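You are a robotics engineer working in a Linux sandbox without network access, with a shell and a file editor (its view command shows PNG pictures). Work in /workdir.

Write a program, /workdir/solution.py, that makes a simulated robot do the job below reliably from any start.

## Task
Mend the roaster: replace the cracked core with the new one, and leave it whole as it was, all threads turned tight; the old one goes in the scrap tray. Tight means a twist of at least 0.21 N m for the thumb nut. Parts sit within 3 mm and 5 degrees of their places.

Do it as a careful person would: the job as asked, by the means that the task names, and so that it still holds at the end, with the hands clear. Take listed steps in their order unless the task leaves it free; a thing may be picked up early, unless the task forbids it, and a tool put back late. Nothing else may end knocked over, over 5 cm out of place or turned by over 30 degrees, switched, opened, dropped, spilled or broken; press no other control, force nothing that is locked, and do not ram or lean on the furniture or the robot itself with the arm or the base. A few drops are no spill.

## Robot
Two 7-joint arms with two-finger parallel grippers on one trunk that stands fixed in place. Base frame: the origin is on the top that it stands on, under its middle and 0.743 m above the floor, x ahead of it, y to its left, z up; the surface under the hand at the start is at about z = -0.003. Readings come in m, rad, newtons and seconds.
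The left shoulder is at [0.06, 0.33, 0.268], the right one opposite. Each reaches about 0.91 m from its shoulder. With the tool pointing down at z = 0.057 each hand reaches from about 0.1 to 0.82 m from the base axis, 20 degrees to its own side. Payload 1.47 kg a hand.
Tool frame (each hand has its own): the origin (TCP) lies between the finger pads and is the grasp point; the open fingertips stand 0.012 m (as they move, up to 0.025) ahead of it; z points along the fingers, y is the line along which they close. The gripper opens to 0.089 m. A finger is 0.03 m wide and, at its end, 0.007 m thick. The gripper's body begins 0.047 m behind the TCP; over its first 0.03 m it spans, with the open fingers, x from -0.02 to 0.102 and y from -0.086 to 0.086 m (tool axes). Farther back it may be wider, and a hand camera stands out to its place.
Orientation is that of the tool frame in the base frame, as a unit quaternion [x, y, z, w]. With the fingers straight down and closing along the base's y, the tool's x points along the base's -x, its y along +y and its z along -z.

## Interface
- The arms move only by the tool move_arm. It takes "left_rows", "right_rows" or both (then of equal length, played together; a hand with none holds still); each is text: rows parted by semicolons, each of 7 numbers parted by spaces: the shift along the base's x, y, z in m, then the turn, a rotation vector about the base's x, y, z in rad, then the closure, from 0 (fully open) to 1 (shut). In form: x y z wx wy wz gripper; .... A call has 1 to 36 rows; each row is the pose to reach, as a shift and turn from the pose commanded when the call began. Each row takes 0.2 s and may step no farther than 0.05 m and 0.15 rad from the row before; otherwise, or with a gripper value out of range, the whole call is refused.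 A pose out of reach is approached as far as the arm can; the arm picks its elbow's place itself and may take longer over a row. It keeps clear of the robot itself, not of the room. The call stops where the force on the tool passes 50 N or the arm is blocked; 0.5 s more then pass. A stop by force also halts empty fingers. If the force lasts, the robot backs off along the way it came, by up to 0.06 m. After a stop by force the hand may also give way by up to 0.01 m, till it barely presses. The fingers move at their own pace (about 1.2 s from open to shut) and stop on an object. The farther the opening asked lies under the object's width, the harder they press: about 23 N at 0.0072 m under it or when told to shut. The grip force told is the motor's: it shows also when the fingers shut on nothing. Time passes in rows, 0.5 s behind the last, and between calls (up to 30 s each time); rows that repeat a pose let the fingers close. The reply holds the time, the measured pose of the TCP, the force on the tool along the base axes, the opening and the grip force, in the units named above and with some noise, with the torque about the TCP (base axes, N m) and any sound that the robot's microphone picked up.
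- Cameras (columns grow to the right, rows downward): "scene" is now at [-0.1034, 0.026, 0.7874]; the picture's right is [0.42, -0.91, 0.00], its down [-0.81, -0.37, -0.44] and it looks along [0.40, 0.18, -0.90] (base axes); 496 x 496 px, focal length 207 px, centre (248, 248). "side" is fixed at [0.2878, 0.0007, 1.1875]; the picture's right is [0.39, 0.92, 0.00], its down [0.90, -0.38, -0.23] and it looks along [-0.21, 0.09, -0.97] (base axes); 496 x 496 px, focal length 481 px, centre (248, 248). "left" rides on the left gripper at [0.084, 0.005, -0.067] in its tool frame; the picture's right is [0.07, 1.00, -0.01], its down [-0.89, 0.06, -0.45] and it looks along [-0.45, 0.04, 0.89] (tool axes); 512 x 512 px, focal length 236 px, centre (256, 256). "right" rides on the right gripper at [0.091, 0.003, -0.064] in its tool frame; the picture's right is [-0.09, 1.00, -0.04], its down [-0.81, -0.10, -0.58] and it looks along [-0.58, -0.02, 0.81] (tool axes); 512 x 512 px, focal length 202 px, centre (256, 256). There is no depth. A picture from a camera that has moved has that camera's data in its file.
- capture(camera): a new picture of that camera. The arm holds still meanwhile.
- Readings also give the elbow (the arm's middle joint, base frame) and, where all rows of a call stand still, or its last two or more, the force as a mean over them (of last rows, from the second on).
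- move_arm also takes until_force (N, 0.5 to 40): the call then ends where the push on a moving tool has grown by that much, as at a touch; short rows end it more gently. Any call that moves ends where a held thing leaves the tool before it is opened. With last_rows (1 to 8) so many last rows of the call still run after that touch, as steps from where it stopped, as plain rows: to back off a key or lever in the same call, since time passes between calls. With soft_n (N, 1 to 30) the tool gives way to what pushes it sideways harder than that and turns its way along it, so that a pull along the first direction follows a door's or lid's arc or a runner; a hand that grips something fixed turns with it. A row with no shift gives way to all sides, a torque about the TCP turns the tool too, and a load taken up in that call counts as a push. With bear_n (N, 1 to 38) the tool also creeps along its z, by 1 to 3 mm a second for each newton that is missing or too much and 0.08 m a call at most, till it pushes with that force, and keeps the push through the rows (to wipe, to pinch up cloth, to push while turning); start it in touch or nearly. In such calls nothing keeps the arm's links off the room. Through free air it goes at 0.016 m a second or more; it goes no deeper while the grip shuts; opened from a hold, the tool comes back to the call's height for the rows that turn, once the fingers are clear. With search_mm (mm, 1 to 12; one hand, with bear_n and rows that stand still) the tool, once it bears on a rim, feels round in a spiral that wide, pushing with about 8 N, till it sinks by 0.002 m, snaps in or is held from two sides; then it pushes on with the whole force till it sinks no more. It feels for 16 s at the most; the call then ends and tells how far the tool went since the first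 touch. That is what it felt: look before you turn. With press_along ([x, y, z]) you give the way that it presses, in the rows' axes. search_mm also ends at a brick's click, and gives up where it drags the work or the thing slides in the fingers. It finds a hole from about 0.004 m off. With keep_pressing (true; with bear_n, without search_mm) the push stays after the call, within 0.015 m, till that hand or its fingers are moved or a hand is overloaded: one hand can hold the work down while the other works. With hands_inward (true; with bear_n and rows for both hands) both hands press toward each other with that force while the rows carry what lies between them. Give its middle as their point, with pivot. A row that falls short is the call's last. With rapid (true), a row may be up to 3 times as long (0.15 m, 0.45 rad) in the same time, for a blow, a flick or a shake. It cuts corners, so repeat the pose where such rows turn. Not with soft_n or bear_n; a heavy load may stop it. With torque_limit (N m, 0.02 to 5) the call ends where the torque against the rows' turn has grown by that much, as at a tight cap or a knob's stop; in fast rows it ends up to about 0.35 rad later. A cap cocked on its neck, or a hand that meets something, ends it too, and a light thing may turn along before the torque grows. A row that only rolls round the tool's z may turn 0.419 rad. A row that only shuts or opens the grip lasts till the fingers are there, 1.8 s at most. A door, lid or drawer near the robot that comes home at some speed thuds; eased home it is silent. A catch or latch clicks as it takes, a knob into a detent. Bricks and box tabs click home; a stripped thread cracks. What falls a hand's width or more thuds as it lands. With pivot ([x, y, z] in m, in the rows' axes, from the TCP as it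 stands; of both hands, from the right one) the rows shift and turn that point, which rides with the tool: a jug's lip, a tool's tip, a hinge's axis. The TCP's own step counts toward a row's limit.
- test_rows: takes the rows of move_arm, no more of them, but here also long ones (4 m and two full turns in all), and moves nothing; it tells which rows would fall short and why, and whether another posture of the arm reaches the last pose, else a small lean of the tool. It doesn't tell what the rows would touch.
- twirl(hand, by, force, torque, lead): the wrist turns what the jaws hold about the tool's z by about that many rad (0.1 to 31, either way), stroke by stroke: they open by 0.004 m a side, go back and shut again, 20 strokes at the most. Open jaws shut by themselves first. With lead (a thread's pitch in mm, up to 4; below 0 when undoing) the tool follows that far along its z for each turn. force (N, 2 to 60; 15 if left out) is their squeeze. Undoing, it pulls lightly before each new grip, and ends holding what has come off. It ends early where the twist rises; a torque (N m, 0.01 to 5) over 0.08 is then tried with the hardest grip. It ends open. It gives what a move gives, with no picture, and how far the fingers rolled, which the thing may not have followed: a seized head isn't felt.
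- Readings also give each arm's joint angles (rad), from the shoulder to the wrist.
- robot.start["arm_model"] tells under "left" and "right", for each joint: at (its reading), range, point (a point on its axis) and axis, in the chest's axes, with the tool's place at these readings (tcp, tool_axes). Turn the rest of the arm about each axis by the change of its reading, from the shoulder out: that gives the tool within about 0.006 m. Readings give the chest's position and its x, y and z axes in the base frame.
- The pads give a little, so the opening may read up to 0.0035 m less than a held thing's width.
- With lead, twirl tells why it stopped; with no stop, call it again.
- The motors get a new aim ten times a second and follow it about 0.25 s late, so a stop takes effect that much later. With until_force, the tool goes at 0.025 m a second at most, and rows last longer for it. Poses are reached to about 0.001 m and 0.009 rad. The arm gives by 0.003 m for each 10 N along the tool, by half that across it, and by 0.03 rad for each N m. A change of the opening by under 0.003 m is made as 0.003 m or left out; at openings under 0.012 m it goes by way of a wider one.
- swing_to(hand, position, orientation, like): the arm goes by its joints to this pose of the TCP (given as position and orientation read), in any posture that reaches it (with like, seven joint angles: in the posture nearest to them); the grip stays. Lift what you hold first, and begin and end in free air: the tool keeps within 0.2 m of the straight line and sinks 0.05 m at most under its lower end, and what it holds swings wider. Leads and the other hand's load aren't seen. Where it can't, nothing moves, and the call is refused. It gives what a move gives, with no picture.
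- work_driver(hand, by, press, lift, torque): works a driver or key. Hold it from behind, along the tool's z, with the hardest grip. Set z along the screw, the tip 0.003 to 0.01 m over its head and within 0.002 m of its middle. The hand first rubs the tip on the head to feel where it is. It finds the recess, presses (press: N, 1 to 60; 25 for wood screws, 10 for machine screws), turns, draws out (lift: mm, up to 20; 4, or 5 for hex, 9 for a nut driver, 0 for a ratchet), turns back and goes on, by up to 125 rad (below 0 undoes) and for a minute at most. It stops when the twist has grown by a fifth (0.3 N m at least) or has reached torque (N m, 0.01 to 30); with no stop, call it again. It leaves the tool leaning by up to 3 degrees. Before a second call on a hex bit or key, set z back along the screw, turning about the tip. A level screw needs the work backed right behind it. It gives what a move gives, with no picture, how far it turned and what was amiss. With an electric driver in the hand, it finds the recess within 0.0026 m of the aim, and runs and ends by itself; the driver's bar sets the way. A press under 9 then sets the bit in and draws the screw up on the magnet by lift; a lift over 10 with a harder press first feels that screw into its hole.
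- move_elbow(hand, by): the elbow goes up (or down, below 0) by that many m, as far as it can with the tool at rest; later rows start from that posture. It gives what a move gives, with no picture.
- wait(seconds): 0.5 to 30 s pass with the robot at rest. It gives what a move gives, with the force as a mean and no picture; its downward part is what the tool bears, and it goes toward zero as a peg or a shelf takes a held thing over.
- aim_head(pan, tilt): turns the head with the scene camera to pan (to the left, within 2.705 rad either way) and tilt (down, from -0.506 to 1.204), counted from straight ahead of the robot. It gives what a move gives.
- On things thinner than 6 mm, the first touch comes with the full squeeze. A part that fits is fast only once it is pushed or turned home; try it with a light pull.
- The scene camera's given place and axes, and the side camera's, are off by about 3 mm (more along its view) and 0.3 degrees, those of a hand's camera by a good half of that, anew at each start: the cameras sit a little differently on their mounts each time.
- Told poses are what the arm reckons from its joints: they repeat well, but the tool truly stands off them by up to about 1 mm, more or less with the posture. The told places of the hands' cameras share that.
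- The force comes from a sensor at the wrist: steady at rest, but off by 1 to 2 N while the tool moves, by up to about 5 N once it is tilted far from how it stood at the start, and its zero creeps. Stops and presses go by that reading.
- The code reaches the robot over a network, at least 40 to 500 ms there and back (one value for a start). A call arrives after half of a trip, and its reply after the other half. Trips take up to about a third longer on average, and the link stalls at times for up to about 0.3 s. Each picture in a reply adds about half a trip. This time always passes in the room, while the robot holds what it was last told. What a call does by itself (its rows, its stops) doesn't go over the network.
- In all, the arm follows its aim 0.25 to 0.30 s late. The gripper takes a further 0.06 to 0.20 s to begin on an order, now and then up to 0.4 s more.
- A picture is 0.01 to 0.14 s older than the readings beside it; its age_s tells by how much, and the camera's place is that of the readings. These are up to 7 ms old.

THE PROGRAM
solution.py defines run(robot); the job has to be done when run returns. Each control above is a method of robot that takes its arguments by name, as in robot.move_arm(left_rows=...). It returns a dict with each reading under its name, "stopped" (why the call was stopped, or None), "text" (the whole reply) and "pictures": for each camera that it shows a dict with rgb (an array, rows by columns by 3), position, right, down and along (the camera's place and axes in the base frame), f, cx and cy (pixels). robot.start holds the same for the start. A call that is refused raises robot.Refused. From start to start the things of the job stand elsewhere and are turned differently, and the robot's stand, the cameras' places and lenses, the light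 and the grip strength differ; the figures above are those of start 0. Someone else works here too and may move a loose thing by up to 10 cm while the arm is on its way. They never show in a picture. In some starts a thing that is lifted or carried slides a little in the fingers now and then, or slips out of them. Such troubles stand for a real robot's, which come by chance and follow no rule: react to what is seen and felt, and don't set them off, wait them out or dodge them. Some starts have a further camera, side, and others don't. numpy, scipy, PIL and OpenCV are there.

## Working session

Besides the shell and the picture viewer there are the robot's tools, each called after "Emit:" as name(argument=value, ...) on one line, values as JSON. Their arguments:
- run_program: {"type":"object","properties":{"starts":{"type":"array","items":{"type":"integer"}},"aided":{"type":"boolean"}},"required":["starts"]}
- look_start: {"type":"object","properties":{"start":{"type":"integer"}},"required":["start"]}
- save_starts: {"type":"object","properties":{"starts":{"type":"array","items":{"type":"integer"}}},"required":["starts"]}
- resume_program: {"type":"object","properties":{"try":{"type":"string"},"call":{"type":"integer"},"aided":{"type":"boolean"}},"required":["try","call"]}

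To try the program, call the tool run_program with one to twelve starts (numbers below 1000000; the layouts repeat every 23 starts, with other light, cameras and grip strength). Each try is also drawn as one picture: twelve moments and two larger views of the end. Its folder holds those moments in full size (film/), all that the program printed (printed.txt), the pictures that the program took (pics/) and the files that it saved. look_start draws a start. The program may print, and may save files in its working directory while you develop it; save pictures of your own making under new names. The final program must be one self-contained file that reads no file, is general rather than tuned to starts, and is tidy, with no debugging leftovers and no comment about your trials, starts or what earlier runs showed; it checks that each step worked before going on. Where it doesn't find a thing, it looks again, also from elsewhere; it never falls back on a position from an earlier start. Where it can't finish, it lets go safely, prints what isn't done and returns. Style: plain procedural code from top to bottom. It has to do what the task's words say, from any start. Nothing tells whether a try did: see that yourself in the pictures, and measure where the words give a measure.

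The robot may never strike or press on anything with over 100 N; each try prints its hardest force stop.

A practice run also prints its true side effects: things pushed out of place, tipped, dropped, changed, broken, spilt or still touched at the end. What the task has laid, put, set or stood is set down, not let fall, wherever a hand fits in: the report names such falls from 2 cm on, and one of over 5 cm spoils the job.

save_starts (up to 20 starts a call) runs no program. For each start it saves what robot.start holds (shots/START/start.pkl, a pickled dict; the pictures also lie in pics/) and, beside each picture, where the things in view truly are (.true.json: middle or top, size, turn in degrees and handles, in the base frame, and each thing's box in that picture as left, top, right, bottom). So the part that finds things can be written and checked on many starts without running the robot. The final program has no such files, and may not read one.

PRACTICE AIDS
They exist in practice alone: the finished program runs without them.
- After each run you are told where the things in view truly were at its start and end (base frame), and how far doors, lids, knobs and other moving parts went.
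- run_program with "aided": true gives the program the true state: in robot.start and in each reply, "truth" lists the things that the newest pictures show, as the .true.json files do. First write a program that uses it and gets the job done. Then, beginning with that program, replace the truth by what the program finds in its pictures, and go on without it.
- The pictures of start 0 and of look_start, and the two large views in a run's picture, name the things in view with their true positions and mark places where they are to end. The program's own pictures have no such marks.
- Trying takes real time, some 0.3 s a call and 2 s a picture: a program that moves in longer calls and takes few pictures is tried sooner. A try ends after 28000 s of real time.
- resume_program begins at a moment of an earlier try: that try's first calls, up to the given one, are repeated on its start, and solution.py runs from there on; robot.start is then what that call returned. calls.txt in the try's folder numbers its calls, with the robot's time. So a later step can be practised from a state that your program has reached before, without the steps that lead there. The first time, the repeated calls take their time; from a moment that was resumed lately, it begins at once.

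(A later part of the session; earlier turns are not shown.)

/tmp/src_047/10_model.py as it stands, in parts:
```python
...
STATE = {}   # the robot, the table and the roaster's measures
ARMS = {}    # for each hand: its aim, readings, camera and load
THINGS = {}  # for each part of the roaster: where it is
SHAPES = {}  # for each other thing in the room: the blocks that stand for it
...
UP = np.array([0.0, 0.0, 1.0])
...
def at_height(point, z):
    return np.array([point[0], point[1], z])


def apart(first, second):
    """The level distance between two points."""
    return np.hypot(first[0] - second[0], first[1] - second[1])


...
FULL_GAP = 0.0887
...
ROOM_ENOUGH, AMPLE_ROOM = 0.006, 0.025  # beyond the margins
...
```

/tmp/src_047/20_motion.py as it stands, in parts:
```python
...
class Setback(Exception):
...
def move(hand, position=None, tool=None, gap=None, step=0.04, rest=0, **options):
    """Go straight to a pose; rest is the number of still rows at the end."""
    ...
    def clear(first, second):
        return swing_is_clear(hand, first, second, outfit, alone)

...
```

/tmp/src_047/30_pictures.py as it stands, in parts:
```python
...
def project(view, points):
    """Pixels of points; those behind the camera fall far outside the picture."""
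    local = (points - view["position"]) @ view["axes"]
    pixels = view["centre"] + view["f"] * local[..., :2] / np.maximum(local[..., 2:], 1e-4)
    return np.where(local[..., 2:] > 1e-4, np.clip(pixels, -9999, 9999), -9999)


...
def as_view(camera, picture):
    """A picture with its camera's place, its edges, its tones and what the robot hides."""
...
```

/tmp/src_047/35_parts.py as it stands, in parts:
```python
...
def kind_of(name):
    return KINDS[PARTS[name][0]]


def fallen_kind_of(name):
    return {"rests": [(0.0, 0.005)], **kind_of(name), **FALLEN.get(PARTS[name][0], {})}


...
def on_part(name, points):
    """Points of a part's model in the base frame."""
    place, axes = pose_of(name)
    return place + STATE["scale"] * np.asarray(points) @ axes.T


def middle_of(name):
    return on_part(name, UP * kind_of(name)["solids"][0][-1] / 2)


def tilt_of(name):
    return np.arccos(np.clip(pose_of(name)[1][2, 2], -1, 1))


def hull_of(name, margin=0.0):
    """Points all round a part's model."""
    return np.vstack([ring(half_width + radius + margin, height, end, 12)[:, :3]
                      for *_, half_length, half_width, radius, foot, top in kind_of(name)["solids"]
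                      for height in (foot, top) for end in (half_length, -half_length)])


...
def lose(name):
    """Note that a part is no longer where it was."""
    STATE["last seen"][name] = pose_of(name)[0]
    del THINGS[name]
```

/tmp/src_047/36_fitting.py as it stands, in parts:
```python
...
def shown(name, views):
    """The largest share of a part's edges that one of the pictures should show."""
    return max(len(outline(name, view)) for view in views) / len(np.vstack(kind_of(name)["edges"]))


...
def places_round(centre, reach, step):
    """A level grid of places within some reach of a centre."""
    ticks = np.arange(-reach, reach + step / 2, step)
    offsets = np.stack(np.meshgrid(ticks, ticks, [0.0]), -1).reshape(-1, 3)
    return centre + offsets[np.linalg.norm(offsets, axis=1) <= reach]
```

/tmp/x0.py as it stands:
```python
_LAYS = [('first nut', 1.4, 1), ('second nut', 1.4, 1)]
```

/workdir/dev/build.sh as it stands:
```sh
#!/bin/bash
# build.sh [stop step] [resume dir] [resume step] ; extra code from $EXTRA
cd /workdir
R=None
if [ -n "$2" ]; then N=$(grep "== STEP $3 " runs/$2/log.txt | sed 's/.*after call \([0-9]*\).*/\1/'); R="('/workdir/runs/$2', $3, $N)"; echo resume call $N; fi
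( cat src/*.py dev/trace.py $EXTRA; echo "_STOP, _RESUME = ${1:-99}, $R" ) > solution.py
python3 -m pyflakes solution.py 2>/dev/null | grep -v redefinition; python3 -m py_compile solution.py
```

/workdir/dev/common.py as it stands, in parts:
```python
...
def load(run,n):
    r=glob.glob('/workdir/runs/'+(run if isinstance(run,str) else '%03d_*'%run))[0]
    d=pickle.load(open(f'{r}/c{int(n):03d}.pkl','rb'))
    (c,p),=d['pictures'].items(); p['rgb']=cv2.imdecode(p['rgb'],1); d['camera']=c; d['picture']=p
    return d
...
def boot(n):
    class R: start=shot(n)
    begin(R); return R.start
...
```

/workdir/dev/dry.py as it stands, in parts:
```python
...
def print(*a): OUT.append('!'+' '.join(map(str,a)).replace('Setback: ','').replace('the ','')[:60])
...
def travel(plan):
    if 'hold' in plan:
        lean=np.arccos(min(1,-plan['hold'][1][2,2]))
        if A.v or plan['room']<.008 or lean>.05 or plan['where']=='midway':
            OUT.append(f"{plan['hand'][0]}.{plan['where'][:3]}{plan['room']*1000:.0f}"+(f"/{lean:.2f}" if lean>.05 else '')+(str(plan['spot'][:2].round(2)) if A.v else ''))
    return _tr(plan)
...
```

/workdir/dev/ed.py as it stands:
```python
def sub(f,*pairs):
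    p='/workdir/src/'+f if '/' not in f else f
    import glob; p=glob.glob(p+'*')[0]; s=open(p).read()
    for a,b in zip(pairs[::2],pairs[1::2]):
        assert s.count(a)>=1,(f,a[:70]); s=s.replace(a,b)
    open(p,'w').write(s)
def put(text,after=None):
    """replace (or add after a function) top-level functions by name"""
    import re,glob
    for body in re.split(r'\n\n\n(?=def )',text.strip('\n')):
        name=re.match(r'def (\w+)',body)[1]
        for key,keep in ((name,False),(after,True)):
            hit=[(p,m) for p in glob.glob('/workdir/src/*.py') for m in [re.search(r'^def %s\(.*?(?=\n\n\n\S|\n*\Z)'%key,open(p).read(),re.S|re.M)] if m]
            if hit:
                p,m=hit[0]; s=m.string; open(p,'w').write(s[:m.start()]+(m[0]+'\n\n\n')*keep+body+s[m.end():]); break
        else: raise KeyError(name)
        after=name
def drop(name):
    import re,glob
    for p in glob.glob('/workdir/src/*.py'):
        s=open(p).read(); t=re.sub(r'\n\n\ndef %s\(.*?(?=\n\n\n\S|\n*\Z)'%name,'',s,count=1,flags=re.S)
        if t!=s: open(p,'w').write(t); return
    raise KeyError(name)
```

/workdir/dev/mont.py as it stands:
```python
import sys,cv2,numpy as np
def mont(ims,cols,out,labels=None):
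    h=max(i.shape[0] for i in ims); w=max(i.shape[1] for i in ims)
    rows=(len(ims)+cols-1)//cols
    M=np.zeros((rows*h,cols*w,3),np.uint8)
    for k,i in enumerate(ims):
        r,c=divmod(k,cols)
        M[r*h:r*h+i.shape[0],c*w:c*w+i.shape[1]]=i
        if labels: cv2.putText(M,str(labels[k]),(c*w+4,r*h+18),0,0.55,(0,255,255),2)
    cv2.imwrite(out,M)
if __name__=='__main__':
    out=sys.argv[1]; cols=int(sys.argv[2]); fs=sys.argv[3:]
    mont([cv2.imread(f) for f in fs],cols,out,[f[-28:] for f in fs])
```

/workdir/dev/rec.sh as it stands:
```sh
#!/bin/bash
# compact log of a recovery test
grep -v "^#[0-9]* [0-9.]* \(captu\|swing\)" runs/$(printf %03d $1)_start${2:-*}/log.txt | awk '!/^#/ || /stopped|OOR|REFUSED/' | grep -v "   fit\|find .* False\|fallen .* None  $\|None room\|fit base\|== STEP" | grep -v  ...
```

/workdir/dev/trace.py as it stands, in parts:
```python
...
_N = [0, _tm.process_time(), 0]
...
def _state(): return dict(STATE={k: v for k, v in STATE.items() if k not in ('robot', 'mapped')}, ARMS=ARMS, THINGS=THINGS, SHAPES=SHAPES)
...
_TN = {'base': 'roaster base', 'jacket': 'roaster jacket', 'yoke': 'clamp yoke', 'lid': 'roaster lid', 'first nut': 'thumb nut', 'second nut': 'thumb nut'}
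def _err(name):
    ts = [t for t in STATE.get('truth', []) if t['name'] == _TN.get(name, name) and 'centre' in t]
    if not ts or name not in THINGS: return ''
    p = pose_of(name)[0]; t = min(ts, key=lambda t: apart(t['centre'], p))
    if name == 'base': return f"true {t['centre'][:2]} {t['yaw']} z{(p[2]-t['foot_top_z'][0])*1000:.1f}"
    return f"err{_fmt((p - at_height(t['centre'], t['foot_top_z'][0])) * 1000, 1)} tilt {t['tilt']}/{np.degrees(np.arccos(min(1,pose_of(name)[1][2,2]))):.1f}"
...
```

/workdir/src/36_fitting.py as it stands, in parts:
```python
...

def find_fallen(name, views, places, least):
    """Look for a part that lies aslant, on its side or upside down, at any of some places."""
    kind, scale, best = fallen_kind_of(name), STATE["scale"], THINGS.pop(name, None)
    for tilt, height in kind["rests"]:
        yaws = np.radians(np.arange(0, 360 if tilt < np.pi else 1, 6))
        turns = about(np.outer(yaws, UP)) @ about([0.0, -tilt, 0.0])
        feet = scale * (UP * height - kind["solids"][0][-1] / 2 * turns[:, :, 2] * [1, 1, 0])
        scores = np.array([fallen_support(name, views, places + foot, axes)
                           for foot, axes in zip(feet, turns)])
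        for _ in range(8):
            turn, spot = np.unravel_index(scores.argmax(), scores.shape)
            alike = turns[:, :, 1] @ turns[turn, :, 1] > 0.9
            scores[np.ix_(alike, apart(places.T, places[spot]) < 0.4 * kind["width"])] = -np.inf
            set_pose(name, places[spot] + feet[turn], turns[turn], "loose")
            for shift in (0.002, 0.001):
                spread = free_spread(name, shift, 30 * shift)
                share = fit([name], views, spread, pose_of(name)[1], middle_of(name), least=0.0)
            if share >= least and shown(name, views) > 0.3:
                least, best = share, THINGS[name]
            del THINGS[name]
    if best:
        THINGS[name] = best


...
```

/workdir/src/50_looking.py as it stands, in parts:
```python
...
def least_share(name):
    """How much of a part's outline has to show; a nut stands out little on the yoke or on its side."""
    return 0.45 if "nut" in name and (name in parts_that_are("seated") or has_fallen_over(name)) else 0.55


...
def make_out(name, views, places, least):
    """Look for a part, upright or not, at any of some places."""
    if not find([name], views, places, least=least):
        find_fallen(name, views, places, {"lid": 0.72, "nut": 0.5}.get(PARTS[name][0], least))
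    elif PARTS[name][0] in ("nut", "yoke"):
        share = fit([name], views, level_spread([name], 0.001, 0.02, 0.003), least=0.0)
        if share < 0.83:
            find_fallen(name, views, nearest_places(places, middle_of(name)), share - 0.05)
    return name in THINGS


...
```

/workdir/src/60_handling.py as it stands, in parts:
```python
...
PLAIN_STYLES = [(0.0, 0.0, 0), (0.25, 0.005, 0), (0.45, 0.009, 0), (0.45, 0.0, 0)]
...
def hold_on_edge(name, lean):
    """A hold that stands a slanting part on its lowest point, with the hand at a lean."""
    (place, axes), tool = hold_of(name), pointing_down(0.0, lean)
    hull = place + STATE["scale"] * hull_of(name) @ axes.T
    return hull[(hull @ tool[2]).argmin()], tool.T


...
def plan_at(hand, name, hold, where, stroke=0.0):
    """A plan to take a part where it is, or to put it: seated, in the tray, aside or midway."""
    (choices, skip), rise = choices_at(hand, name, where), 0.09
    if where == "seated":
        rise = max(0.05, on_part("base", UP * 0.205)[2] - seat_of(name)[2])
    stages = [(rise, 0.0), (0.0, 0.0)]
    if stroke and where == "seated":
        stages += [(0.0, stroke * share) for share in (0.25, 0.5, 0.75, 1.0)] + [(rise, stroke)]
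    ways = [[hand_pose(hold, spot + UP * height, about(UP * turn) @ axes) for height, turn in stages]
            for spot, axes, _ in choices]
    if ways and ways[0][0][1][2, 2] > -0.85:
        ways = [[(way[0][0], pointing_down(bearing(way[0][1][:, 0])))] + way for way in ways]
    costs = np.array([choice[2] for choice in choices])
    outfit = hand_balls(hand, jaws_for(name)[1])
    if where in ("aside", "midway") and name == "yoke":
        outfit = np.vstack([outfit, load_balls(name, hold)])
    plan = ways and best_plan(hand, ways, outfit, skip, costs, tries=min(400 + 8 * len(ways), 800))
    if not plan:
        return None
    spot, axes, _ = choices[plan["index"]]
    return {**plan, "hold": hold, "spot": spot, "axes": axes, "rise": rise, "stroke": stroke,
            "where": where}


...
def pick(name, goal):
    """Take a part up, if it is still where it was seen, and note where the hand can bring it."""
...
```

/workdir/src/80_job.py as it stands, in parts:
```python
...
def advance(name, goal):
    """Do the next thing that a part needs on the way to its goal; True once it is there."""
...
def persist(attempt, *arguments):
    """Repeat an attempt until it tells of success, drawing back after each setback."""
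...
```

Emit:
resume_program(try="047_start81", call=125, aided=true)

```text
start 81: the program ran to its end; ended at 1001 s after 476 calls; force stops 0; side effects: none; picture: runs/054_start81/film.png
truly, at the start (base frame, m): roaster base middle [0.201, -0.105, 0.093], turned -60.0 degrees; new core middle [0.092, 0.145, 0.061], turned -135.0 degrees; roaster jacket middle [0.206, -0.102, 0.114], turned -60.0 degrees; clamp yoke middle [0.206, -0.102, 0.174], turned -60.0 degrees; roaster lid middle [0.206, -0.102, 0.214], turned -60.0 degrees; thumb nut middle [0.167, -0.033, 0.188], turned -60.0 degrees; thumb nut middle [0.246, -0.171, 0.188], turned -60.0 degrees; scrap tray top [0.14, -0.494, -0.002], turned -91.0 degrees; leaflet middle [0.484, -0.097, 0.131], turned -85.0 degrees
truly, at the end (base frame, m): roaster base middle [0.201, -0.105, 0.093], turned -60.0 degrees; new core middle [0.092, 0.145, 0.061], turned -135.0 degrees; roaster jacket middle [0.206, -0.102, 0.114], turned -60.0 degrees; clamp yoke middle [0.206, -0.103, 0.174], turned -61.0 degrees; roaster lid middle [0.206, -0.102, 0.214], turned -60.0 degrees; thumb nut middle [0.28, 0.345, 0.002], turned 16.0 degrees; thumb nut middle [0.273, -0.313, 0.002], turned 101.0 degrees; wire basket middle [0.513, 0.306, 0.056], turned -145.0 degrees
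```

```bash
cd /workdir && dev/rec.sh 54; grep -o "cpu[0-9.]*" runs/054_start81/log.txt | sort -k1.4 -n | tail -4 | tr '\n' ' '
```

```text
== DROP n1 1.4 1
  plan left loose room 0.023 lean 0.45 [0.29,0.05,-0.006]
  plan left midway room 0.001 lean 1.05 [0.125,0.035,-0.006]
== LOST n1 [0.121,0.031,-0.006] [([0.186, 0.075, 0.002], 0), ([0.126, 0.039, 0.008], 90)]
   fallen n1 None  err[-6.,-6.3,19.1] tilt 90/90.8
  plan right loose room 0.000 lean 1.59 [0.132,0.045,0.008]
  plan right midway room 0.017 lean 0.00 [0.275,-0.295,-0.006]
== LOST n1 [0.287,-0.283,-0.006] [([0.186, 0.075, 0.002], 0), ([0.287, -0.284, 0.007], 90)]
   fallen n1 None  err[9.5,9.3,17.8] tilt 90/90.4
  plan left loose room 0.017 lean 1.16 [0.296,-0.275,0.008]
  plan left midway room 0.004 lean 1.16 stroke -0.0 [0.29,0.365,-0.006]
  plan left midway room 0.005 lean 0.65 stroke -0.0 [0.28,0.06,-0.006]
  plan left midway room 0.004 lean 1.14 stroke -0.0 [0.29,0.365,-0.006]
== LOST n1 [0.29,0.365,-0.006] []
  plan right loose room 0.025 lean 2.72 [0.288,0.363,0.009]
  plan right midway room 0.009 lean 1.05 [0.275,-0.295,-0.006]
== LOST n1 [0.275,-0.311,-0.006] [([0.186, 0.075, 0.002], 0), ([0.275, -0.302, 0.007], 90)]
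   fallen n1 None  err[-0.9,12.9,21.1] tilt 90/90.2
  plan right loose room 0.019 lean 1.15 [0.274,-0.289,0.008]
  plan right midway room 0.018 lean 1.15 stroke -0.0 [0.28,0.06,-0.006]
== LOST n1 [0.28,0.06,-0.006] []
  plan right loose room 0.025 lean 2.72 [0.279,0.059,0.011]
  plan right midway room 0.009 lean 1.05 [0.275,-0.295,-0.006]
== LOST n1 [0.275,-0.311,-0.006] [([0.186, 0.075, 0.002], 0), ([0.277, -0.303, 0.008], 90)]
   fallen n1 None  err[1.6,-8.,17.1] tilt 90/89.9
  plan right loose room 0.014 lean 1.87 [0.279,-0.311,0.008]
  plan right midway room 0.009 lean 1.05 [0.275,-0.295,-0.006]
== LOST n1 [0.275,-0.307,-0.006] [([0.186, 0.075, 0.002], 0), ([0.273, -0.313, 0.002], 0)]
   find n1 True [0.2728,-0.3129,-0.0067] err[-0.2,0.1,0.3] tilt 0/0.0
== RECOVERED True err[-0.4,0.4,-0.4] tilt 0/0.0
== DROP n2 1.4 1
  plan right loose room 0.025 lean 0.45 [0.185,0.075,-0.006]
  plan right midway room 0.023 lean 1.05 [0.28,0.345,-0.006]
== LOST n2 [0.28,0.352,-0.006] [([0.278, 0.342, 0.008], 90), ([0.273, -0.313, 0.002], 0)]
   fallen n2 None  err[-0.7,7.7,19.4] tilt 90/89.6
  plan right loose room 0.025 lean 1.56 [0.227,0.323,0.008]
  plan right midway room 0.011 lean 1.05 [0.29,0.05,-0.006]
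Setback: the right arm was stopped (right hand): the held thing left the tool; the commanded pose is now the measured one.
== LOST n2 [0.231,0.301,0.111] [([0.224, 0.308, 0.008], 90), ([0.273, -0.313, 0.002], 0)]
   fallen n2 None  err[-7.6,1.4,20.3] tilt 90/90.7
  plan right loose room 0.001 lean 1.36 [0.216,0.308,0.008]
  plan right midway room 0.001 lean 1.37 stroke -0.0 [0.015,-0.145,-0.006]
#  REFUSED swing_to was refused: it found no way there; nothing moved
#  REFUSED swing_to was refused: it found no way there; nothing moved
#  REFUSED swing_to was refused: it found no way there; nothing moved
#  REFUSED swing_to was refused: it found no way there; nothing moved
#  REFUSED swing_to was refused: it found no way there; nothing moved
#  REFUSED swing_to was refused: it found no way there; nothing moved
#  REFUSED swing_to was refused: it found no way there; nothing moved
#  REFUSED swing_to was refused: it found no way there; nothing moved
#  REFUSED swing_to was refused: it found no way there; nothing moved
#  REFUSED swing_to was refused: it found no way there; nothing moved
#  REFUSED swing_to was refused: it found no way there; nothing moved
#  REFUSED swing_to was refused: it found no way there; nothing moved
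#  REFUSED swing_to was refused: it found no way there; nothing moved
#  REFUSED swing_to was refused: it found no way there; nothing moved
#  REFUSED swing_to was refused: it found no way there; nothing moved
#  REFUSED swing_to was refused: it found no way there; nothing moved
#  REFUSED swing_to was refused: it found no way there; nothing moved
Setback: the right arm finds no clear route with the n2.
  plan right midway room 0.001 lean 1.37 stroke -0.0 [0.015,-0.145,-0.006]
#  REFUSED swing_to was refused: it found no way there; nothing moved
#  REFUSED swing_to was refused: it found no way there; nothing moved
#  REFUSED swing_to was refused: it found no way there; nothing moved
#  REFUSED swing_to was refused: it found no way there; nothing moved
#  REFUSED swing_to was refused: it found no way there; nothing moved
#  REFUSED swing_to was refused: it found no way there; nothing moved
#  REFUSED swing_to was refused: it found no way there; nothing moved
#  REFUSED swing_to was refused: it found no way there; nothing moved
#  REFUSED swing_to was refused: it found no way there; nothing moved
cpu8.6 cpu8.6 cpu8.7 cpu10.1 
```

```bash
cd /workdir && N=400 dev/rec.sh 54 | tail -n +60 | uniq -c | head -40; cat > dev/t_side.py <<'EOF'
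"""margin between the right and the best wrong reading of fallen nuts"""
exec(open('/workdir/dev/common.py').read())
import re
exec(sys.argv[1] if sys.argv[1:] else '')
_fit=fit; LOG=[]
def fit(names,views,*a,**k):
    sh=_fit(names,views,*a,**k); LOG.append((sh,np.degrees(tilt_of(names[0])),middle_of(names[0]))); return sh
out=[]
for f in sorted(glob.glob('/workdir/runs/0[2-9]*/log.txt')):
    L=open(f).read().split('\n'); r=f.split('/')[-2]; caps=[]; k=0
    for l in L:
        m=re.match(r'#(\d+) \S+ captu',l)
        if m: caps.append(int(m[1]))
        m=re.match(r'   fallen (\w+ nut)',l)
        if m and k<5:
            try: ds=[load(r,n) for n in caps[-2:]]
            except Exception: continue
            if ds[0]['picture']['position'][2]>.22: continue
            name=m[1]; boot(int(r.split('start')[1])%23); vs=[]
            for d in ds:
                THINGS.clear(); THINGS.update(d['THINGS']); ARMS.update(d['ARMS']); SHAPES.update(d['SHAPES']); STATE.update(scale=d['scale'],table=d['table']); vs.append(as_view(d['camera'],d['picture']))
            ts=[t for t in ds[1]['truth'] if t['name']=='thumb nut' and t['centre'][2]<.03 and apart(t['centre'],vs[0]['tcp'])<.09]
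            if not ts: continue
            k+=1; t=ts[0]; c=np.array(t['centre']); THINGS.pop(name,None); LOG.clear()
            ok=make_out(name,vs,places_round(at_height(c,STATE['table'])+[.002,.001,0],.016,.003),.6)
            good=lambda l:abs(l[1]-t['tilt'])<12 and apart(l[2],c)<.0035
            out.append(f"{r[:3]} t{t['tilt']} {max([l[0] for l in LOG if good(l)],default=0):.2f}/{max([l[0] for l in LOG if not good(l)],default=0):.2f}{'' if ok and good((0,np.degrees(tilt_of(name)),middle_of(name))) else ' BAD'}")
print(' | '.join(out))
EOF
(python3 dev/t_side.py > /tmp/o1 2>&1 &  python3 dev/t_side.py "FALLEN['nut']['walls'].append((0.0076,0.0005,0.0042)); FALLEN['nut']['edges'][-2:]=[ring(0.0036,0.0,count=8),ring(0.003,0.0158,count=8)]" > /tmp/o2 2>&1; wait); tail -3 /tmp/o1; echo; tail -3 /tmp/o2
```

```text
      1 Setback: the right arm finds no clear route with the n2.
      1   plan right midway room 0.001 lean 1.37 stroke -0.0 [0.015,-0.145,-0.006]
     18 #  REFUSED swing_to was refused: it found no way there; nothing moved
      1 Setback: the right arm finds no clear route with the n2.
      1   plan right midway room 0.000 lean 1.37 stroke -0.0 [0.015,-0.145,-0.006]
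      1 #491 868.5 move_ r [-0.005,-0.1453,0.1043] y-0.01 F[-0.5,-0.4,-1.] Mz0.05 g0.0/11 err[56.3,-14.1,90.8]t180/0.3  stopped in row 10 (right han
      1 Setback: the right arm was stopped in row 10 (right hand): the held thing left the tool; the commanded pose is now the measured one.
      1 == LOST n2 [0.014,-0.145,0.084] [([-0.042, -0.131, 0.002], 180), ([0.273, -0.313, 0.002], 0)]
      1    fallen n2 None  err[-1.,-0.4,18.3] tilt 180/178.3
      1   plan left loose room 0.025 lean 2.72 [-0.043,-0.131,0.011]
      1   plan left midway room 0.019 lean 1.05 [0.17,0.065,-0.006]
      1 == LOST n2 [0.181,0.076,-0.006] [([0.176, 0.07, 0.008], 90), ([0.273, -0.313, 0.002], 0)]
      1    fallen n2 None  err[5.8,6.7,18.4] tilt 90/90.8
      1   plan right loose room 0.001 lean 1.36 [0.182,0.077,0.008]
      1   plan right midway room 0.001 lean 1.36 stroke -0.0 [0.28,0.345,-0.006]
      1 == LOST n2 [0.28,0.345,-0.006] [([0.28, 0.345, 0.002], 0), ([0.273, -0.313, 0.002], 0)]
      1    find n2 True [0.2794,0.345,-0.0057] err[-0.6,-0.,1.3] tilt 0/0.0
      1 == RECOVERED True err[-0.6,-0.1,1.2] tilt 0/0.0
029 t180 0.75/0.55 | 030 t42 0.68/0.38 | 030 t42 0.48/0.41 BAD | 030 t42 0.46/0.48 BAD | 030 t42 0.74/0.49 | 030 t42 0.75/0.40 | 031 t22 0.84/0.49 | 031 t22 0.80/0.49 | 032 t90 0.67/0.46 | 032 t90 0.65/0.51 | 045 t42 0.71/0.43 | 052 t90 0.55/0.48 | 052 t90 0.57/0.50 | 052 t90 0.58/0.51 | 052 t90 0.56/0.51 | 052 t90 0.57/0.48 | 053 t90 0.56/0.50 | 053 t90 0.43/0.47 BAD | 053 t90 0.47/0.42 BAD | 053 t90 0.51/0.48 | 053 t90 0.00/0.46 BAD | 054 t0 0.95/0.00 | 054 t90 0.63/0.67 BAD | 054 t90 0.61/0.61 | 054 t90 0.57/0.52 | 054 t90 0.33/0.31 BAD

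029 t180 0.73/0.58 | 030 t42 0.65/0.48 | 030 t42 0.52/0.45 | 030 t42 0.42/0.51 BAD | 030 t42 0.72/0.51 | 030 t42 0.74/0.40 | 031 t22 0.51/0.50 | 031 t22 0.69/0.52 | 032 t90 0.63/0.44 | 032 t90 0.61/0.46 | 045 t42 0.70/0.49 | 052 t90 0.56/0.48 | 052 t90 0.57/0.47 | 052 t90 0.57/0.51 | 052 t90 0.55/0.50 | 052 t90 0.57/0.49 | 053 t90 0.55/0.52 | 053 t90 0.47/0.49 BAD | 053 t90 0.48/0.47 BAD | 053 t90 0.49/0.49 BAD | 053 t90 0.52/0.44 | 054 t0 0.95/0.00 | 054 t90 0.61/0.64 BAD | 054 t90 0.58/0.64 BAD | 054 t90 0.58/0.50 | 054 t90 0.34/0.33 BAD
```

```bash
cd /workdir && cat > /tmp/e.py <<'EOF'
exec(open('dev/ed.py').read())
sub('60', '''    if ways and ways[0][0][1][2, 2] > -0.85:
''','''    slanting = ways and ways[0][0][1][2, 2] > -0.85
    if slanting:
''',
'''    if not plan:
        return None
    spot, axes, _ = choices''','''    if not plan or slanting and plan["room"] < ROOM_ENOUGH / 2:
        return None
    spot, axes, _ = choices''')
sub('36','''def find_fallen(name, views, places, least):
    """Look for a part that lies aslant, on its side or upside down, at any of some places."""
    kind, scale, best = fallen_kind_of(name), STATE["scale"], THINGS.pop(name, None)
''','''def brass_match(name, view):
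    """How well a nut's silhouette agrees with what is yellow round it in a picture."""
    silhouette = np.zeros(view["tones"].shape[:2], np.uint8)
    pixels = project(view, on_part(name, hull_of(name))).round().astype(np.int32)
    for corners in np.split(pixels, len(kind_of(name)["solids"])):
        cv2.fillConvexPoly(silhouette, cv2.convexHull(corners), 1)
    near = (cv2.dilate(silhouette, np.ones((19, 19))) > 0) & np.isfinite(view["tones"][..., 2])
    if silhouette[near].sum() < 20:
        return 0.0
    return np.nan_to_num(np.corrcoef(silhouette[near], -view["tones"][near, 2])[0, 1])


def find_fallen(name, views, places, least):
    """Look for a part that lies aslant, on its side or upside down, at any of some places."""
    kind, scale, best = fallen_kind_of(name), STATE["scale"], (0.0, THINGS.pop(name, None))
''',
'''            if share >= least and shown(name, views) > 0.3:
                least, best = share, THINGS[name]
            del THINGS[name]
    if best:
        THINGS[name] = best
''','''            merit = share + sum(brass_match(name, view) for view in views if "nut" in name)
            if share >= least and merit > best[0] and shown(name, views) > 0.3:
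                best = merit, THINGS[name]
            del THINGS[name]
    if best[1]:
        THINGS[name] = best[1]
''')
EOF
python3 /tmp/e.py; sed -e 's/LOG.append((sh,np.degrees(tilt_of(names\[0\])),middle_of(names\[0\])))/LOG.append((sh,np.degrees(tilt_of(names[0])),middle_of(names[0]),np.mean([brass_match(names[0],v) for v in views])))/' -e 's/{max(\[l\[0\] for l in LOG if not good(l)\],default=0):.2f}/& b{max([l[3] for l in LOG if good(l)],default=0):.2f}\/{max([l[3] for l in LOG if not good(l)],default=0):.2f}/' -i dev/t_side.py; python3 dev/t_side.py 2>&1 | tail -3
```

```text
029 t180 0.75/0.55 b0.85/0.84 | 030 t42 0.68/0.38 b0.85/0.78 | 030 t42 0.48/0.41 b0.83/0.74 BAD | 030 t42 0.46/0.48 b0.81/0.75 BAD | 030 t42 0.74/0.49 b0.74/0.74 | 030 t42 0.75/0.40 b0.85/0.83 | 031 t22 0.84/0.49 b0.82/0.82 | 031 t22 0.80/0.49 b0.81/0.82 | 032 t90 0.67/0.46 b0.88/0.82 | 032 t90 0.65/0.51 b0.85/0.76 | 045 t42 0.71/0.43 b0.88/0.88 | 052 t90 0.55/0.48 b0.88/0.77 | 052 t90 0.57/0.50 b0.88/0.79 | 052 t90 0.58/0.51 b0.88/0.78 | 052 t90 0.56/0.51 b0.88/0.80 | 052 t90 0.57/0.48 b0.88/0.78 | 053 t90 0.56/0.50 b0.88/0.78 | 053 t90 0.43/0.47 b0.80/0.75 BAD | 053 t90 0.47/0.42 b0.90/0.79 BAD | 053 t90 0.51/0.48 b0.89/0.79 | 053 t90 0.00/0.46 b0.00/0.82 BAD | 054 t0 0.95/0.00 b0.92/0.00 | 054 t90 0.63/0.67 b0.91/0.90 BAD | 054 t90 0.61/0.61 b0.90/0.89 | 054 t90 0.57/0.52 b0.87/0.77 | 054 t90 0.33/0.31 b0.33/0.36 BAD
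```

```bash
cd /workdir && cat > /tmp/e.py <<'EOF'
exec(open('dev/ed.py').read())
sub('50','''"nut": 0.5}''','''"nut": 0.42}''','''return 0.45 if "nut" in name and''','''return 0.42 if "nut" in name and''')
EOF
python3 /tmp/e.py; python3 dev/t_side.py 2>&1 | tr '|' '\n' | grep BAD; echo "_SEED, _DROPS = 3, [('lid', 3), ('new core', 2), ('jacket', 1)]" > /tmp/x0.py; cat > dev/x_drop.py <<'EOF'
_RNG = np.random.default_rng(_SEED)
def _drop(name, lean, height):
    PLAIN_STYLES.reverse()
    try: persist(lambda: (pick(name, 'aside') if name in THINGS else advance(name, 'aside')) or THINGS.get(name, {}).get('where') in ARMS)
    finally: PLAIN_STYLES.reverse()
    hand = THINGS[name]['where']; arm = ARMS[hand]
    plan = next(filter(None, (plan_at(hand, name, hold_on_edge(name, l), 'midway') for l in (-lean, -0.5, -0.3, 0.0))))
    travel(plan); move(hand, *plan['way'][-2]); move(hand, plan['way'][-1][0] + UP * height)
    lose(name); move(hand, gap=FULL_GAP); move(hand, *plan['way'][-2]); move(hand, *plan['way'][0])
def _settled(name):
    if name in THINGS and THINGS[name]['where'] == 'loose' and tilt_of(name) < 0.1: return True
    return advance(name, 'aside')
def do_step(k):
    for name, count in _DROPS:
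        for i in range(count):
            print('== DROP', name, i); k += 1; _pk.dump(_state(), open('step%02d.pkl' % k, 'wb')); print(f"== STEP {k} x x after call {_N[0]} t")
            try: _drop(name, _RNG.uniform(0.3, 0.8), _RNG.uniform(0.01, 0.03) + 0.04 * (name in ('lid', 'yoke', 'first nut')))
            except (Setback, KeyError) as e: print('== drop failed', e); break
            ok = persist(_settled, name); print('== RECOVERED', ok, _err(name), [(t['centre'], t['tilt']) for t in STATE.get('truth', []) if t['name'] == _TN.get(name, name) and 'centre' in t])
            if not ok: break
    raise SystemExit
EOF
EXTRA="/tmp/x0.py dev/x_drop.py" dev/build.sh 99 047_start83 5
```

```text
 053 t90 0.00/0.46 b0.00/0.82 BAD 
 054 t90 0.63/0.67 b0.91/0.90 BAD 
 054 t90 0.33/0.31 b0.33/0.36 BAD
resume call 194
```

Emit:
resume_program(try="047_start83", call=194, aided=true)

```text
start 83: the program ran to its end; ended at 753 s after 255 calls; force stops 0; side effects: none; picture: runs/055_start83/film.png
truly, at the start (base frame, m): roaster base middle [0.227, -0.127, 0.093], turned -65.0 degrees; new core middle [0.114, 0.192, 0.062], turned -125.0 degrees; roaster jacket middle [0.232, -0.125, 0.113], turned -65.0 degrees; clamp yoke middle [0.232, -0.125, 0.17], turned -65.0 degrees; roaster lid middle [0.232, -0.125, 0.208], turned -65.0 degrees; thumb nut middle [0.2, -0.056, 0.184], turned -65.0 degrees; thumb nut middle [0.265, -0.193, 0.184], turned -65.0 degrees; scrap tray top [0.18, -0.532, 0.002], turned -72.0 degrees; leaflet middle [0.483, -0.16, 0.13], turned -95.0 degrees
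truly, at the end (base frame, m): roaster base middle [0.227, -0.127, 0.093], turned -65.0 degrees; new core middle [0.351, -0.392, 0.029], turned 3.0 degrees; roaster jacket middle [0.229, 0.043, 0.083], turned 57.0 degrees; clamp yoke middle [0.475, -0.545, 0.004], turned 180.0 degrees; roaster lid middle [0.268, 0.265, 0.017], turned 127.0 degrees; thumb nut middle [0.145, 0.055, 0.006], turned 86.0 degrees; thumb nut middle [0.07, -0.151, 0.006], turned 38.0 degrees; cracked core middle [0.28, -0.393, 0.028], turned -170.0 degrees; scrap tray middle [0.174, -0.536, 0.013], turned -70.0 degrees; leaflet middle [0.484, -0.16, 0.13], turned -95.0 degrees; wire basket middle [0.471, 0.296, 0.055], turned -86.0 degrees
```

```bash
cd /workdir && N=300 dev/rec.sh 55 | uniq -c | cut -c5- | head -70
```

```text
  1 == DROP lid 0
  1   plan right loose room 0.025 lean 0.45 [0.351,-0.42,-0.003]
  1   plan right midway room 0.025 lean 0.34 [0.285,0.305,-0.003]
  1 == LOST lid [0.285,0.327,0.075] [([0.285, 0.313, 0.089], 45)]
  1    find lid True [0.2911,0.2654,-0.0023] err[0.1,1.4,-0.3] tilt 0/0.0
  1    find lid True [0.2916,0.2646,-0.0018] err[0.6,0.6,0.2] tilt 0/0.0
  1 == RECOVERED True err[0.6,0.6,0.2] tilt 0/0.0 [([0.291, 0.264, 0.017], 0)]
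  1 == DROP lid 1
  1   plan right loose room 0.025 lean 0.45 [0.292,0.265,-0.002]
  1   plan right midway room 0.024 lean 0.70 [0.27,-0.315,-0.003]
  1 == LOST lid [0.27,-0.302,0.088] [([0.27, -0.318, 0.097], 66)]
  1    find lid True [0.2877,-0.3721,-0.0023] err[0.7,0.9,-0.3] tilt 0/0.0
  1    find lid True [0.2863,-0.3717,-0.0017] err[-0.7,1.3,0.3] tilt 0/0.0
  1 == RECOVERED True err[-0.7,1.3,0.3] tilt 0/0.0 [([0.287, -0.373, 0.017], 0)]
  1 == DROP lid 2
  1   plan right loose room 0.025 lean 0.45 [0.286,-0.372,-0.002]
  1   plan right midway room 0.025 lean 0.35 [0.285,0.305,-0.003]
  1 == LOST lid [0.301,0.321,0.079] [([0.293, 0.312, 0.093], 46)]
  1    find lid True [0.2672,0.266,-0.0024] err[-0.8,1.,-0.4] tilt 0/0.0
  1    find lid True [0.267,0.2646,-0.002] err[-1.,-0.4,-0.] tilt 0/0.0
  1 == RECOVERED True err[-1.,-0.4,-0.] tilt 0/0.0 [([0.268, 0.265, 0.017], 0)]
  1 == DROP new core 0
  1   plan right loose room 0.025 lean 0.45 [0.119,0.194,-0.005]
  1   plan right midway room 0.025 lean 0.54 [0.27,-0.315,-0.003]
  1 == LOST new core [0.27,-0.298,0.036] [([0.27, -0.352, 0.07], 55)]
  1    find new core True [0.2328,-0.1244,0.0292] err[-104.2,267.6,43.2] tilt 90/0.0
  1    find new core True [0.2332,-0.1235,0.0293] err[-103.8,268.5,43.3] tilt 90/0.0
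  1   plan right seated room 0.025 lean 0.00 [0.233,-0.124,0.03]
  1   plan right aside room 0.025 lean 0.00 stroke -0.0 [0.34,-0.415,-0.003]
  1 Setback: the new core did not come down where it should.
  1   plan right aside room 0.025 lean 0.01 stroke -0.0 [0.005,0.155,-0.003]
  1 == RECOVERED True err[-345.1,547.4,9.] tilt 90/0.0 [([0.35, -0.392, 0.029], 90)]
  1 == DROP new core 1
  1   plan right loose room 0.025 lean 0.45 [0.005,0.155,-0.001]
  1   plan right midway room 0.025 lean 0.67 [0.255,-0.315,-0.003]
  1 == LOST new core [0.254,-0.301,0.037] [([0.35, -0.392, 0.029], 90)]
  1    fallen new core None  err[-58.9,-63.8,38.] tilt 90/89.3
  1    fallen new core None  err[-82.3,62.,40.3] tilt 90/90.7
  1 == LOST new core [0.268,-0.33,0.03] [([0.35, -0.392, 0.029], 90)]
  1 Setback: no hand can get at the new core.
  1    fallen new core None  err[2.2,-62.9,39.] tilt 90/89.6
  1    fallen new core None  err[1.4,-63.3,41.1] tilt 90/90.5
  1 == LOST new core [0.351,-0.455,0.031] [([0.35, -0.392, 0.029], 90)]
  1 Setback: no hand can get at the new core.
  1    fallen new core None  err[1.5,-63.,39.] tilt 90/89.5
  1    fallen new core None  err[1.5,-63.9,40.8] tilt 90/90.3
  1 == LOST new core [0.352,-0.456,0.031] [([0.35, -0.392, 0.029], 90)]
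  1 Setback: no hand can get at the new core.
  1    fallen new core None  err[1.3,-62.9,38.2] tilt 90/88.9
  1    fallen new core None  err[0.,65.1,39.9] tilt 90/89.4
  1   plan right loose room 0.022 lean 1.14 [0.35,-0.327,0.03]
  1 Setback: the fingers met something above the new core.
  1   plan right loose room 0.022 lean 1.14 [0.35,-0.328,0.03]
  1 Setback: the fingers met something above the new core.
  1   plan right loose room 0.022 lean 1.14 [0.349,-0.328,0.03]
  1 Setback: the fingers met something above the new core.
  1   plan right loose room 0.022 lean 1.14 [0.348,-0.328,0.03]
  1 Setback: the fingers met something above the new core.
  1   plan right loose room 0.022 lean 1.14 [0.348,-0.328,0.03]
  1 Setback: the fingers met something above the new core.
  1 == RECOVERED False err[-2.6,64.1,40.3] tilt 90/89.3 [([0.351, -0.392, 0.029], 90)]
  1 == DROP jacket 0
  1   plan left loose room 0.025 lean 0.45 [0.286,0.135,-0.002]
  1   plan left midway room 0.021 lean 0.50 [0.285,0.1,-0.003]
  1 #  REFUSED swing_to was refused: it found no way there; nothing moved
  1 == LOST jacket [0.31,0.125,0.066] [([0.227, 0.042, 0.087], 4)]
  1    find jacket True [0.2299,0.0432,-0.0021] err[0.9,0.2,-0.1] tilt 0/0.0
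  1    find jacket True [0.2294,0.0431,-0.0022] err[0.4,0.1,-0.2] tilt 0/0.0
  1 == RECOVERED True err[0.4,0.1,-0.2] tilt 0/0.0 [([0.229, 0.043, 0.083], 0)]
```

```bash
cd /workdir && echo "_SEED, _DROPS = 4, [('new core', 2), ('jacket', 2), ('yoke', 2)]" > /tmp/x0.py; sed -i 's/_RNG.uniform(0.3, 0.8)/_RNG.uniform(0.6, 0.9)/' dev/x_drop.py; EXTRA="/tmp/x0.py dev/x_drop.py" dev/build.sh 99 047_start83 6
```

```text
resume call 215
```

Emit:
resume_program(try="047_start83", call=215, aided=true)

```text
start 83: the program ran to its end; ended at 736 s after 213 calls; force stops 7, the hardest at 133 N; side effects: spare hood is still touched; picture: runs/056_start83/film.png
truly, at the start (base frame, m): roaster base middle [0.227, -0.127, 0.093], turned -65.0 degrees; new core middle [0.114, 0.192, 0.062], turned -125.0 degrees; roaster jacket middle [0.232, -0.125, 0.113], turned -65.0 degrees; clamp yoke middle [0.232, -0.125, 0.17], turned -65.0 degrees; roaster lid middle [0.232, -0.125, 0.208], turned -65.0 degrees; thumb nut middle [0.2, -0.056, 0.184], turned -65.0 degrees; thumb nut middle [0.265, -0.193, 0.184], turned -65.0 degrees; scrap tray top [0.18, -0.532, 0.002], turned -72.0 degrees; leaflet middle [0.483, -0.16, 0.13], turned -95.0 degrees
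truly, at the end (base frame, m):
```

```bash
cd /workdir && N=300 dev/rec.sh 56 | uniq -c | cut -c5- | head -70
```

```text
  1 == DROP new core 0
  1   plan left loose room 0.014 lean 0.45 [0.119,0.194,-0.005]
  1   plan left midway room 0.004 lean 0.88 [0.27,-0.31,-0.003]
  1 == LOST new core [0.275,-0.315,0.046] [([0.23, -0.271, 0.058], 73)]
  1    fallen new core None  err[-49.9,40.5,42.8] tilt 90/89.9
  1    fallen new core None  err[49.3,-40.8,42.8] tilt 90/90.3
  1 == LOST new core [0.24,-0.344,0.029] [([0.191, -0.303, 0.029], 90)]
  1 Setback: no hand can get at the new core.
  1    fallen new core None  err[50.,-39.9,43.2] tilt 90/90.6
  1    fallen new core None  err[-49.5,41.9,42.1] tilt 90/89.2
  1   plan left loose room 0.025 lean 1.56 [0.141,-0.262,0.028]
  1   plan left midway room 0.016 lean 1.05 [0.27,-0.31,-0.003]
  1 == LOST new core [0.25,-0.291,-0.003] [([0.331, -0.348, 0.028], 90)]
  1    fallen new core None  err[43.3,-47.5,36.7] tilt 90/90.1
  1    fallen new core None  err[43.2,-47.4,37.2] tilt 90/89.8
  1   plan right loose room 0.003 lean 1.15 [0.374,-0.395,0.029]
  1   plan right midway room 0.025 lean 1.15 stroke -0.0 [0.27,-0.31,-0.003]
  1 == LOST new core [0.271,-0.31,-0.003] [([0.27, -0.311, 0.062], 0)]
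  1    find new core True [0.2707,-0.3106,-0.0015] err[0.7,0.4,0.5] tilt 0/0.0
  1    find new core True [0.2707,-0.3107,-0.0012] err[0.7,0.3,0.8] tilt 0/0.0
  1 == RECOVERED True err[0.7,0.3,0.8] tilt 0/0.0 [([0.27, -0.311, 0.062], 0)]
  1 == DROP new core 1
  1   plan right loose room 0.025 lean 0.45 [0.271,-0.311,-0.001]
  1   plan right midway room 0.005 lean 0.89 [0.27,-0.31,-0.003]
  1 == LOST new core [0.275,-0.314,0.039] [([0.231, -0.271, 0.052], 77)]
  1    fallen new core None  err[-49.5,43.,35.5] tilt 90/89.6
  1    fallen new core None  err[-49.4,42.3,37.] tilt 90/90.4
  1   plan right loose room 0.019 lean 1.16 [0.158,-0.245,0.029]
  1   plan right midway room 0.025 lean 1.16 stroke -0.0 [0.27,-0.31,-0.003]
  1 == LOST new core [0.27,-0.311,-0.003] []
  1    find new core True [0.2702,-0.3093,-0.0013] 
  1    find new core True [0.27,-0.3095,-0.0006] 
  1 == RECOVERED True  []
  1 == DROP jacket 0
  1   plan right loose room 0.025 lean 0.45 [0.286,0.135,-0.002]
  1   plan right midway room 0.025 lean 0.78 [0.28,0.14,-0.003]
  1 #388 677.6 move_ r [0.1494,0.1438,0.168] y-0.00 F[-0.5,-0.4,-2.] Mz0.04 g0.0584/25   stopped in row 2 (right hand): the force on the tool pa
  1 == drop failed the right arm was stopped in row 2 (right hand): the force on the tool passed its limit at 62 N (the readings are from after 
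  1 == DROP yoke 0
  1 Setback: the jacket has left the right hand.
  1 == LOST jacket [0.302,0.143,0.106] []
  1   plan right loose room 0.020 lean 0.45 [0.476,-0.545,-0.002]
  1 Setback: the right arm was stopped (right hand): the force on the tool passed its limit at 133 N (the readings are from after the stop); the
  1   plan right loose room 0.020 lean 0.45 [0.476,-0.545,-0.002]
  1 Setback: the right arm was stopped (right hand): the force on the tool passed its limit at 71 N (the readings are from after the stop); the 
  1   plan right loose room 0.020 lean 0.45 [0.476,-0.545,-0.002]
  1 Setback: the right arm was stopped (right hand): the held thing left the tool; the commanded pose is now the measured one.
  1   plan right loose room 0.020 lean 0.45 [0.476,-0.545,-0.002]
  1 == LOST yoke [0.476,-0.545,-0.002] []
  1    find yoke True [0.4587,-0.4585,-0.0021] 
  1    find yoke True [0.4586,-0.4586,-0.0015] 
  1   plan right loose room 0.003 lean 0.00 [0.459,-0.459,-0.001]
  1 #414 720.2 move_ r [0.5025,-0.5026,0.0688] y2.37 F[-5.4,0.7,1.5] Mz0.15 g0.0435/0  stopped in row 2 (right hand): the force on the tool pass
  1 Setback: the right arm was stopped in row 2 (right hand): the force on the tool passed its limit at 74 N (the readings are from after the st
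  1   plan right loose room 0.003 lean 0.00 [0.459,-0.459,-0.001]
  1 #418 725.0 move_ r [0.5027,-0.5024,0.0659] y2.38 F[-0.4,-0.5,0.2] Mz0.02 g0.044/0  stopped in row 2 (right hand): the force on the tool pass
  1 Setback: the right arm was stopped in row 2 (right hand): the force on the tool passed its limit at 61 N (the readings are from after the st
  1   plan right loose room 0.003 lean 0.00 [0.459,-0.459,-0.001]
  1 #424 731.8 move_ r [0.5023,-0.5053,0.0573] y2.39 F[-0.3,-0.4,0.5] Mz0.01 g0.044/0  stopped in row 1 (right hand): the force on the tool pass
  1 Setback: the right arm was stopped in row 1 (right hand): the force on the tool passed its limit at 59 N (the readings are from after the st
  1   plan right loose room 0.003 lean 0.00 [0.459,-0.459,-0.002]
  1 #428 736.3 move_ r [0.5021,-0.5034,0.0646] y2.37 F[-1.6,0.3,1.6] Mz0.07 g0.044/0  stopped in row 2 (right hand): the force on the tool passe
  1 Setback: the right arm was stopped in row 2 (right hand): the force on the tool passed its limit at 56 N (the readings are from after the st
  1 == drop failed 'loose'
```

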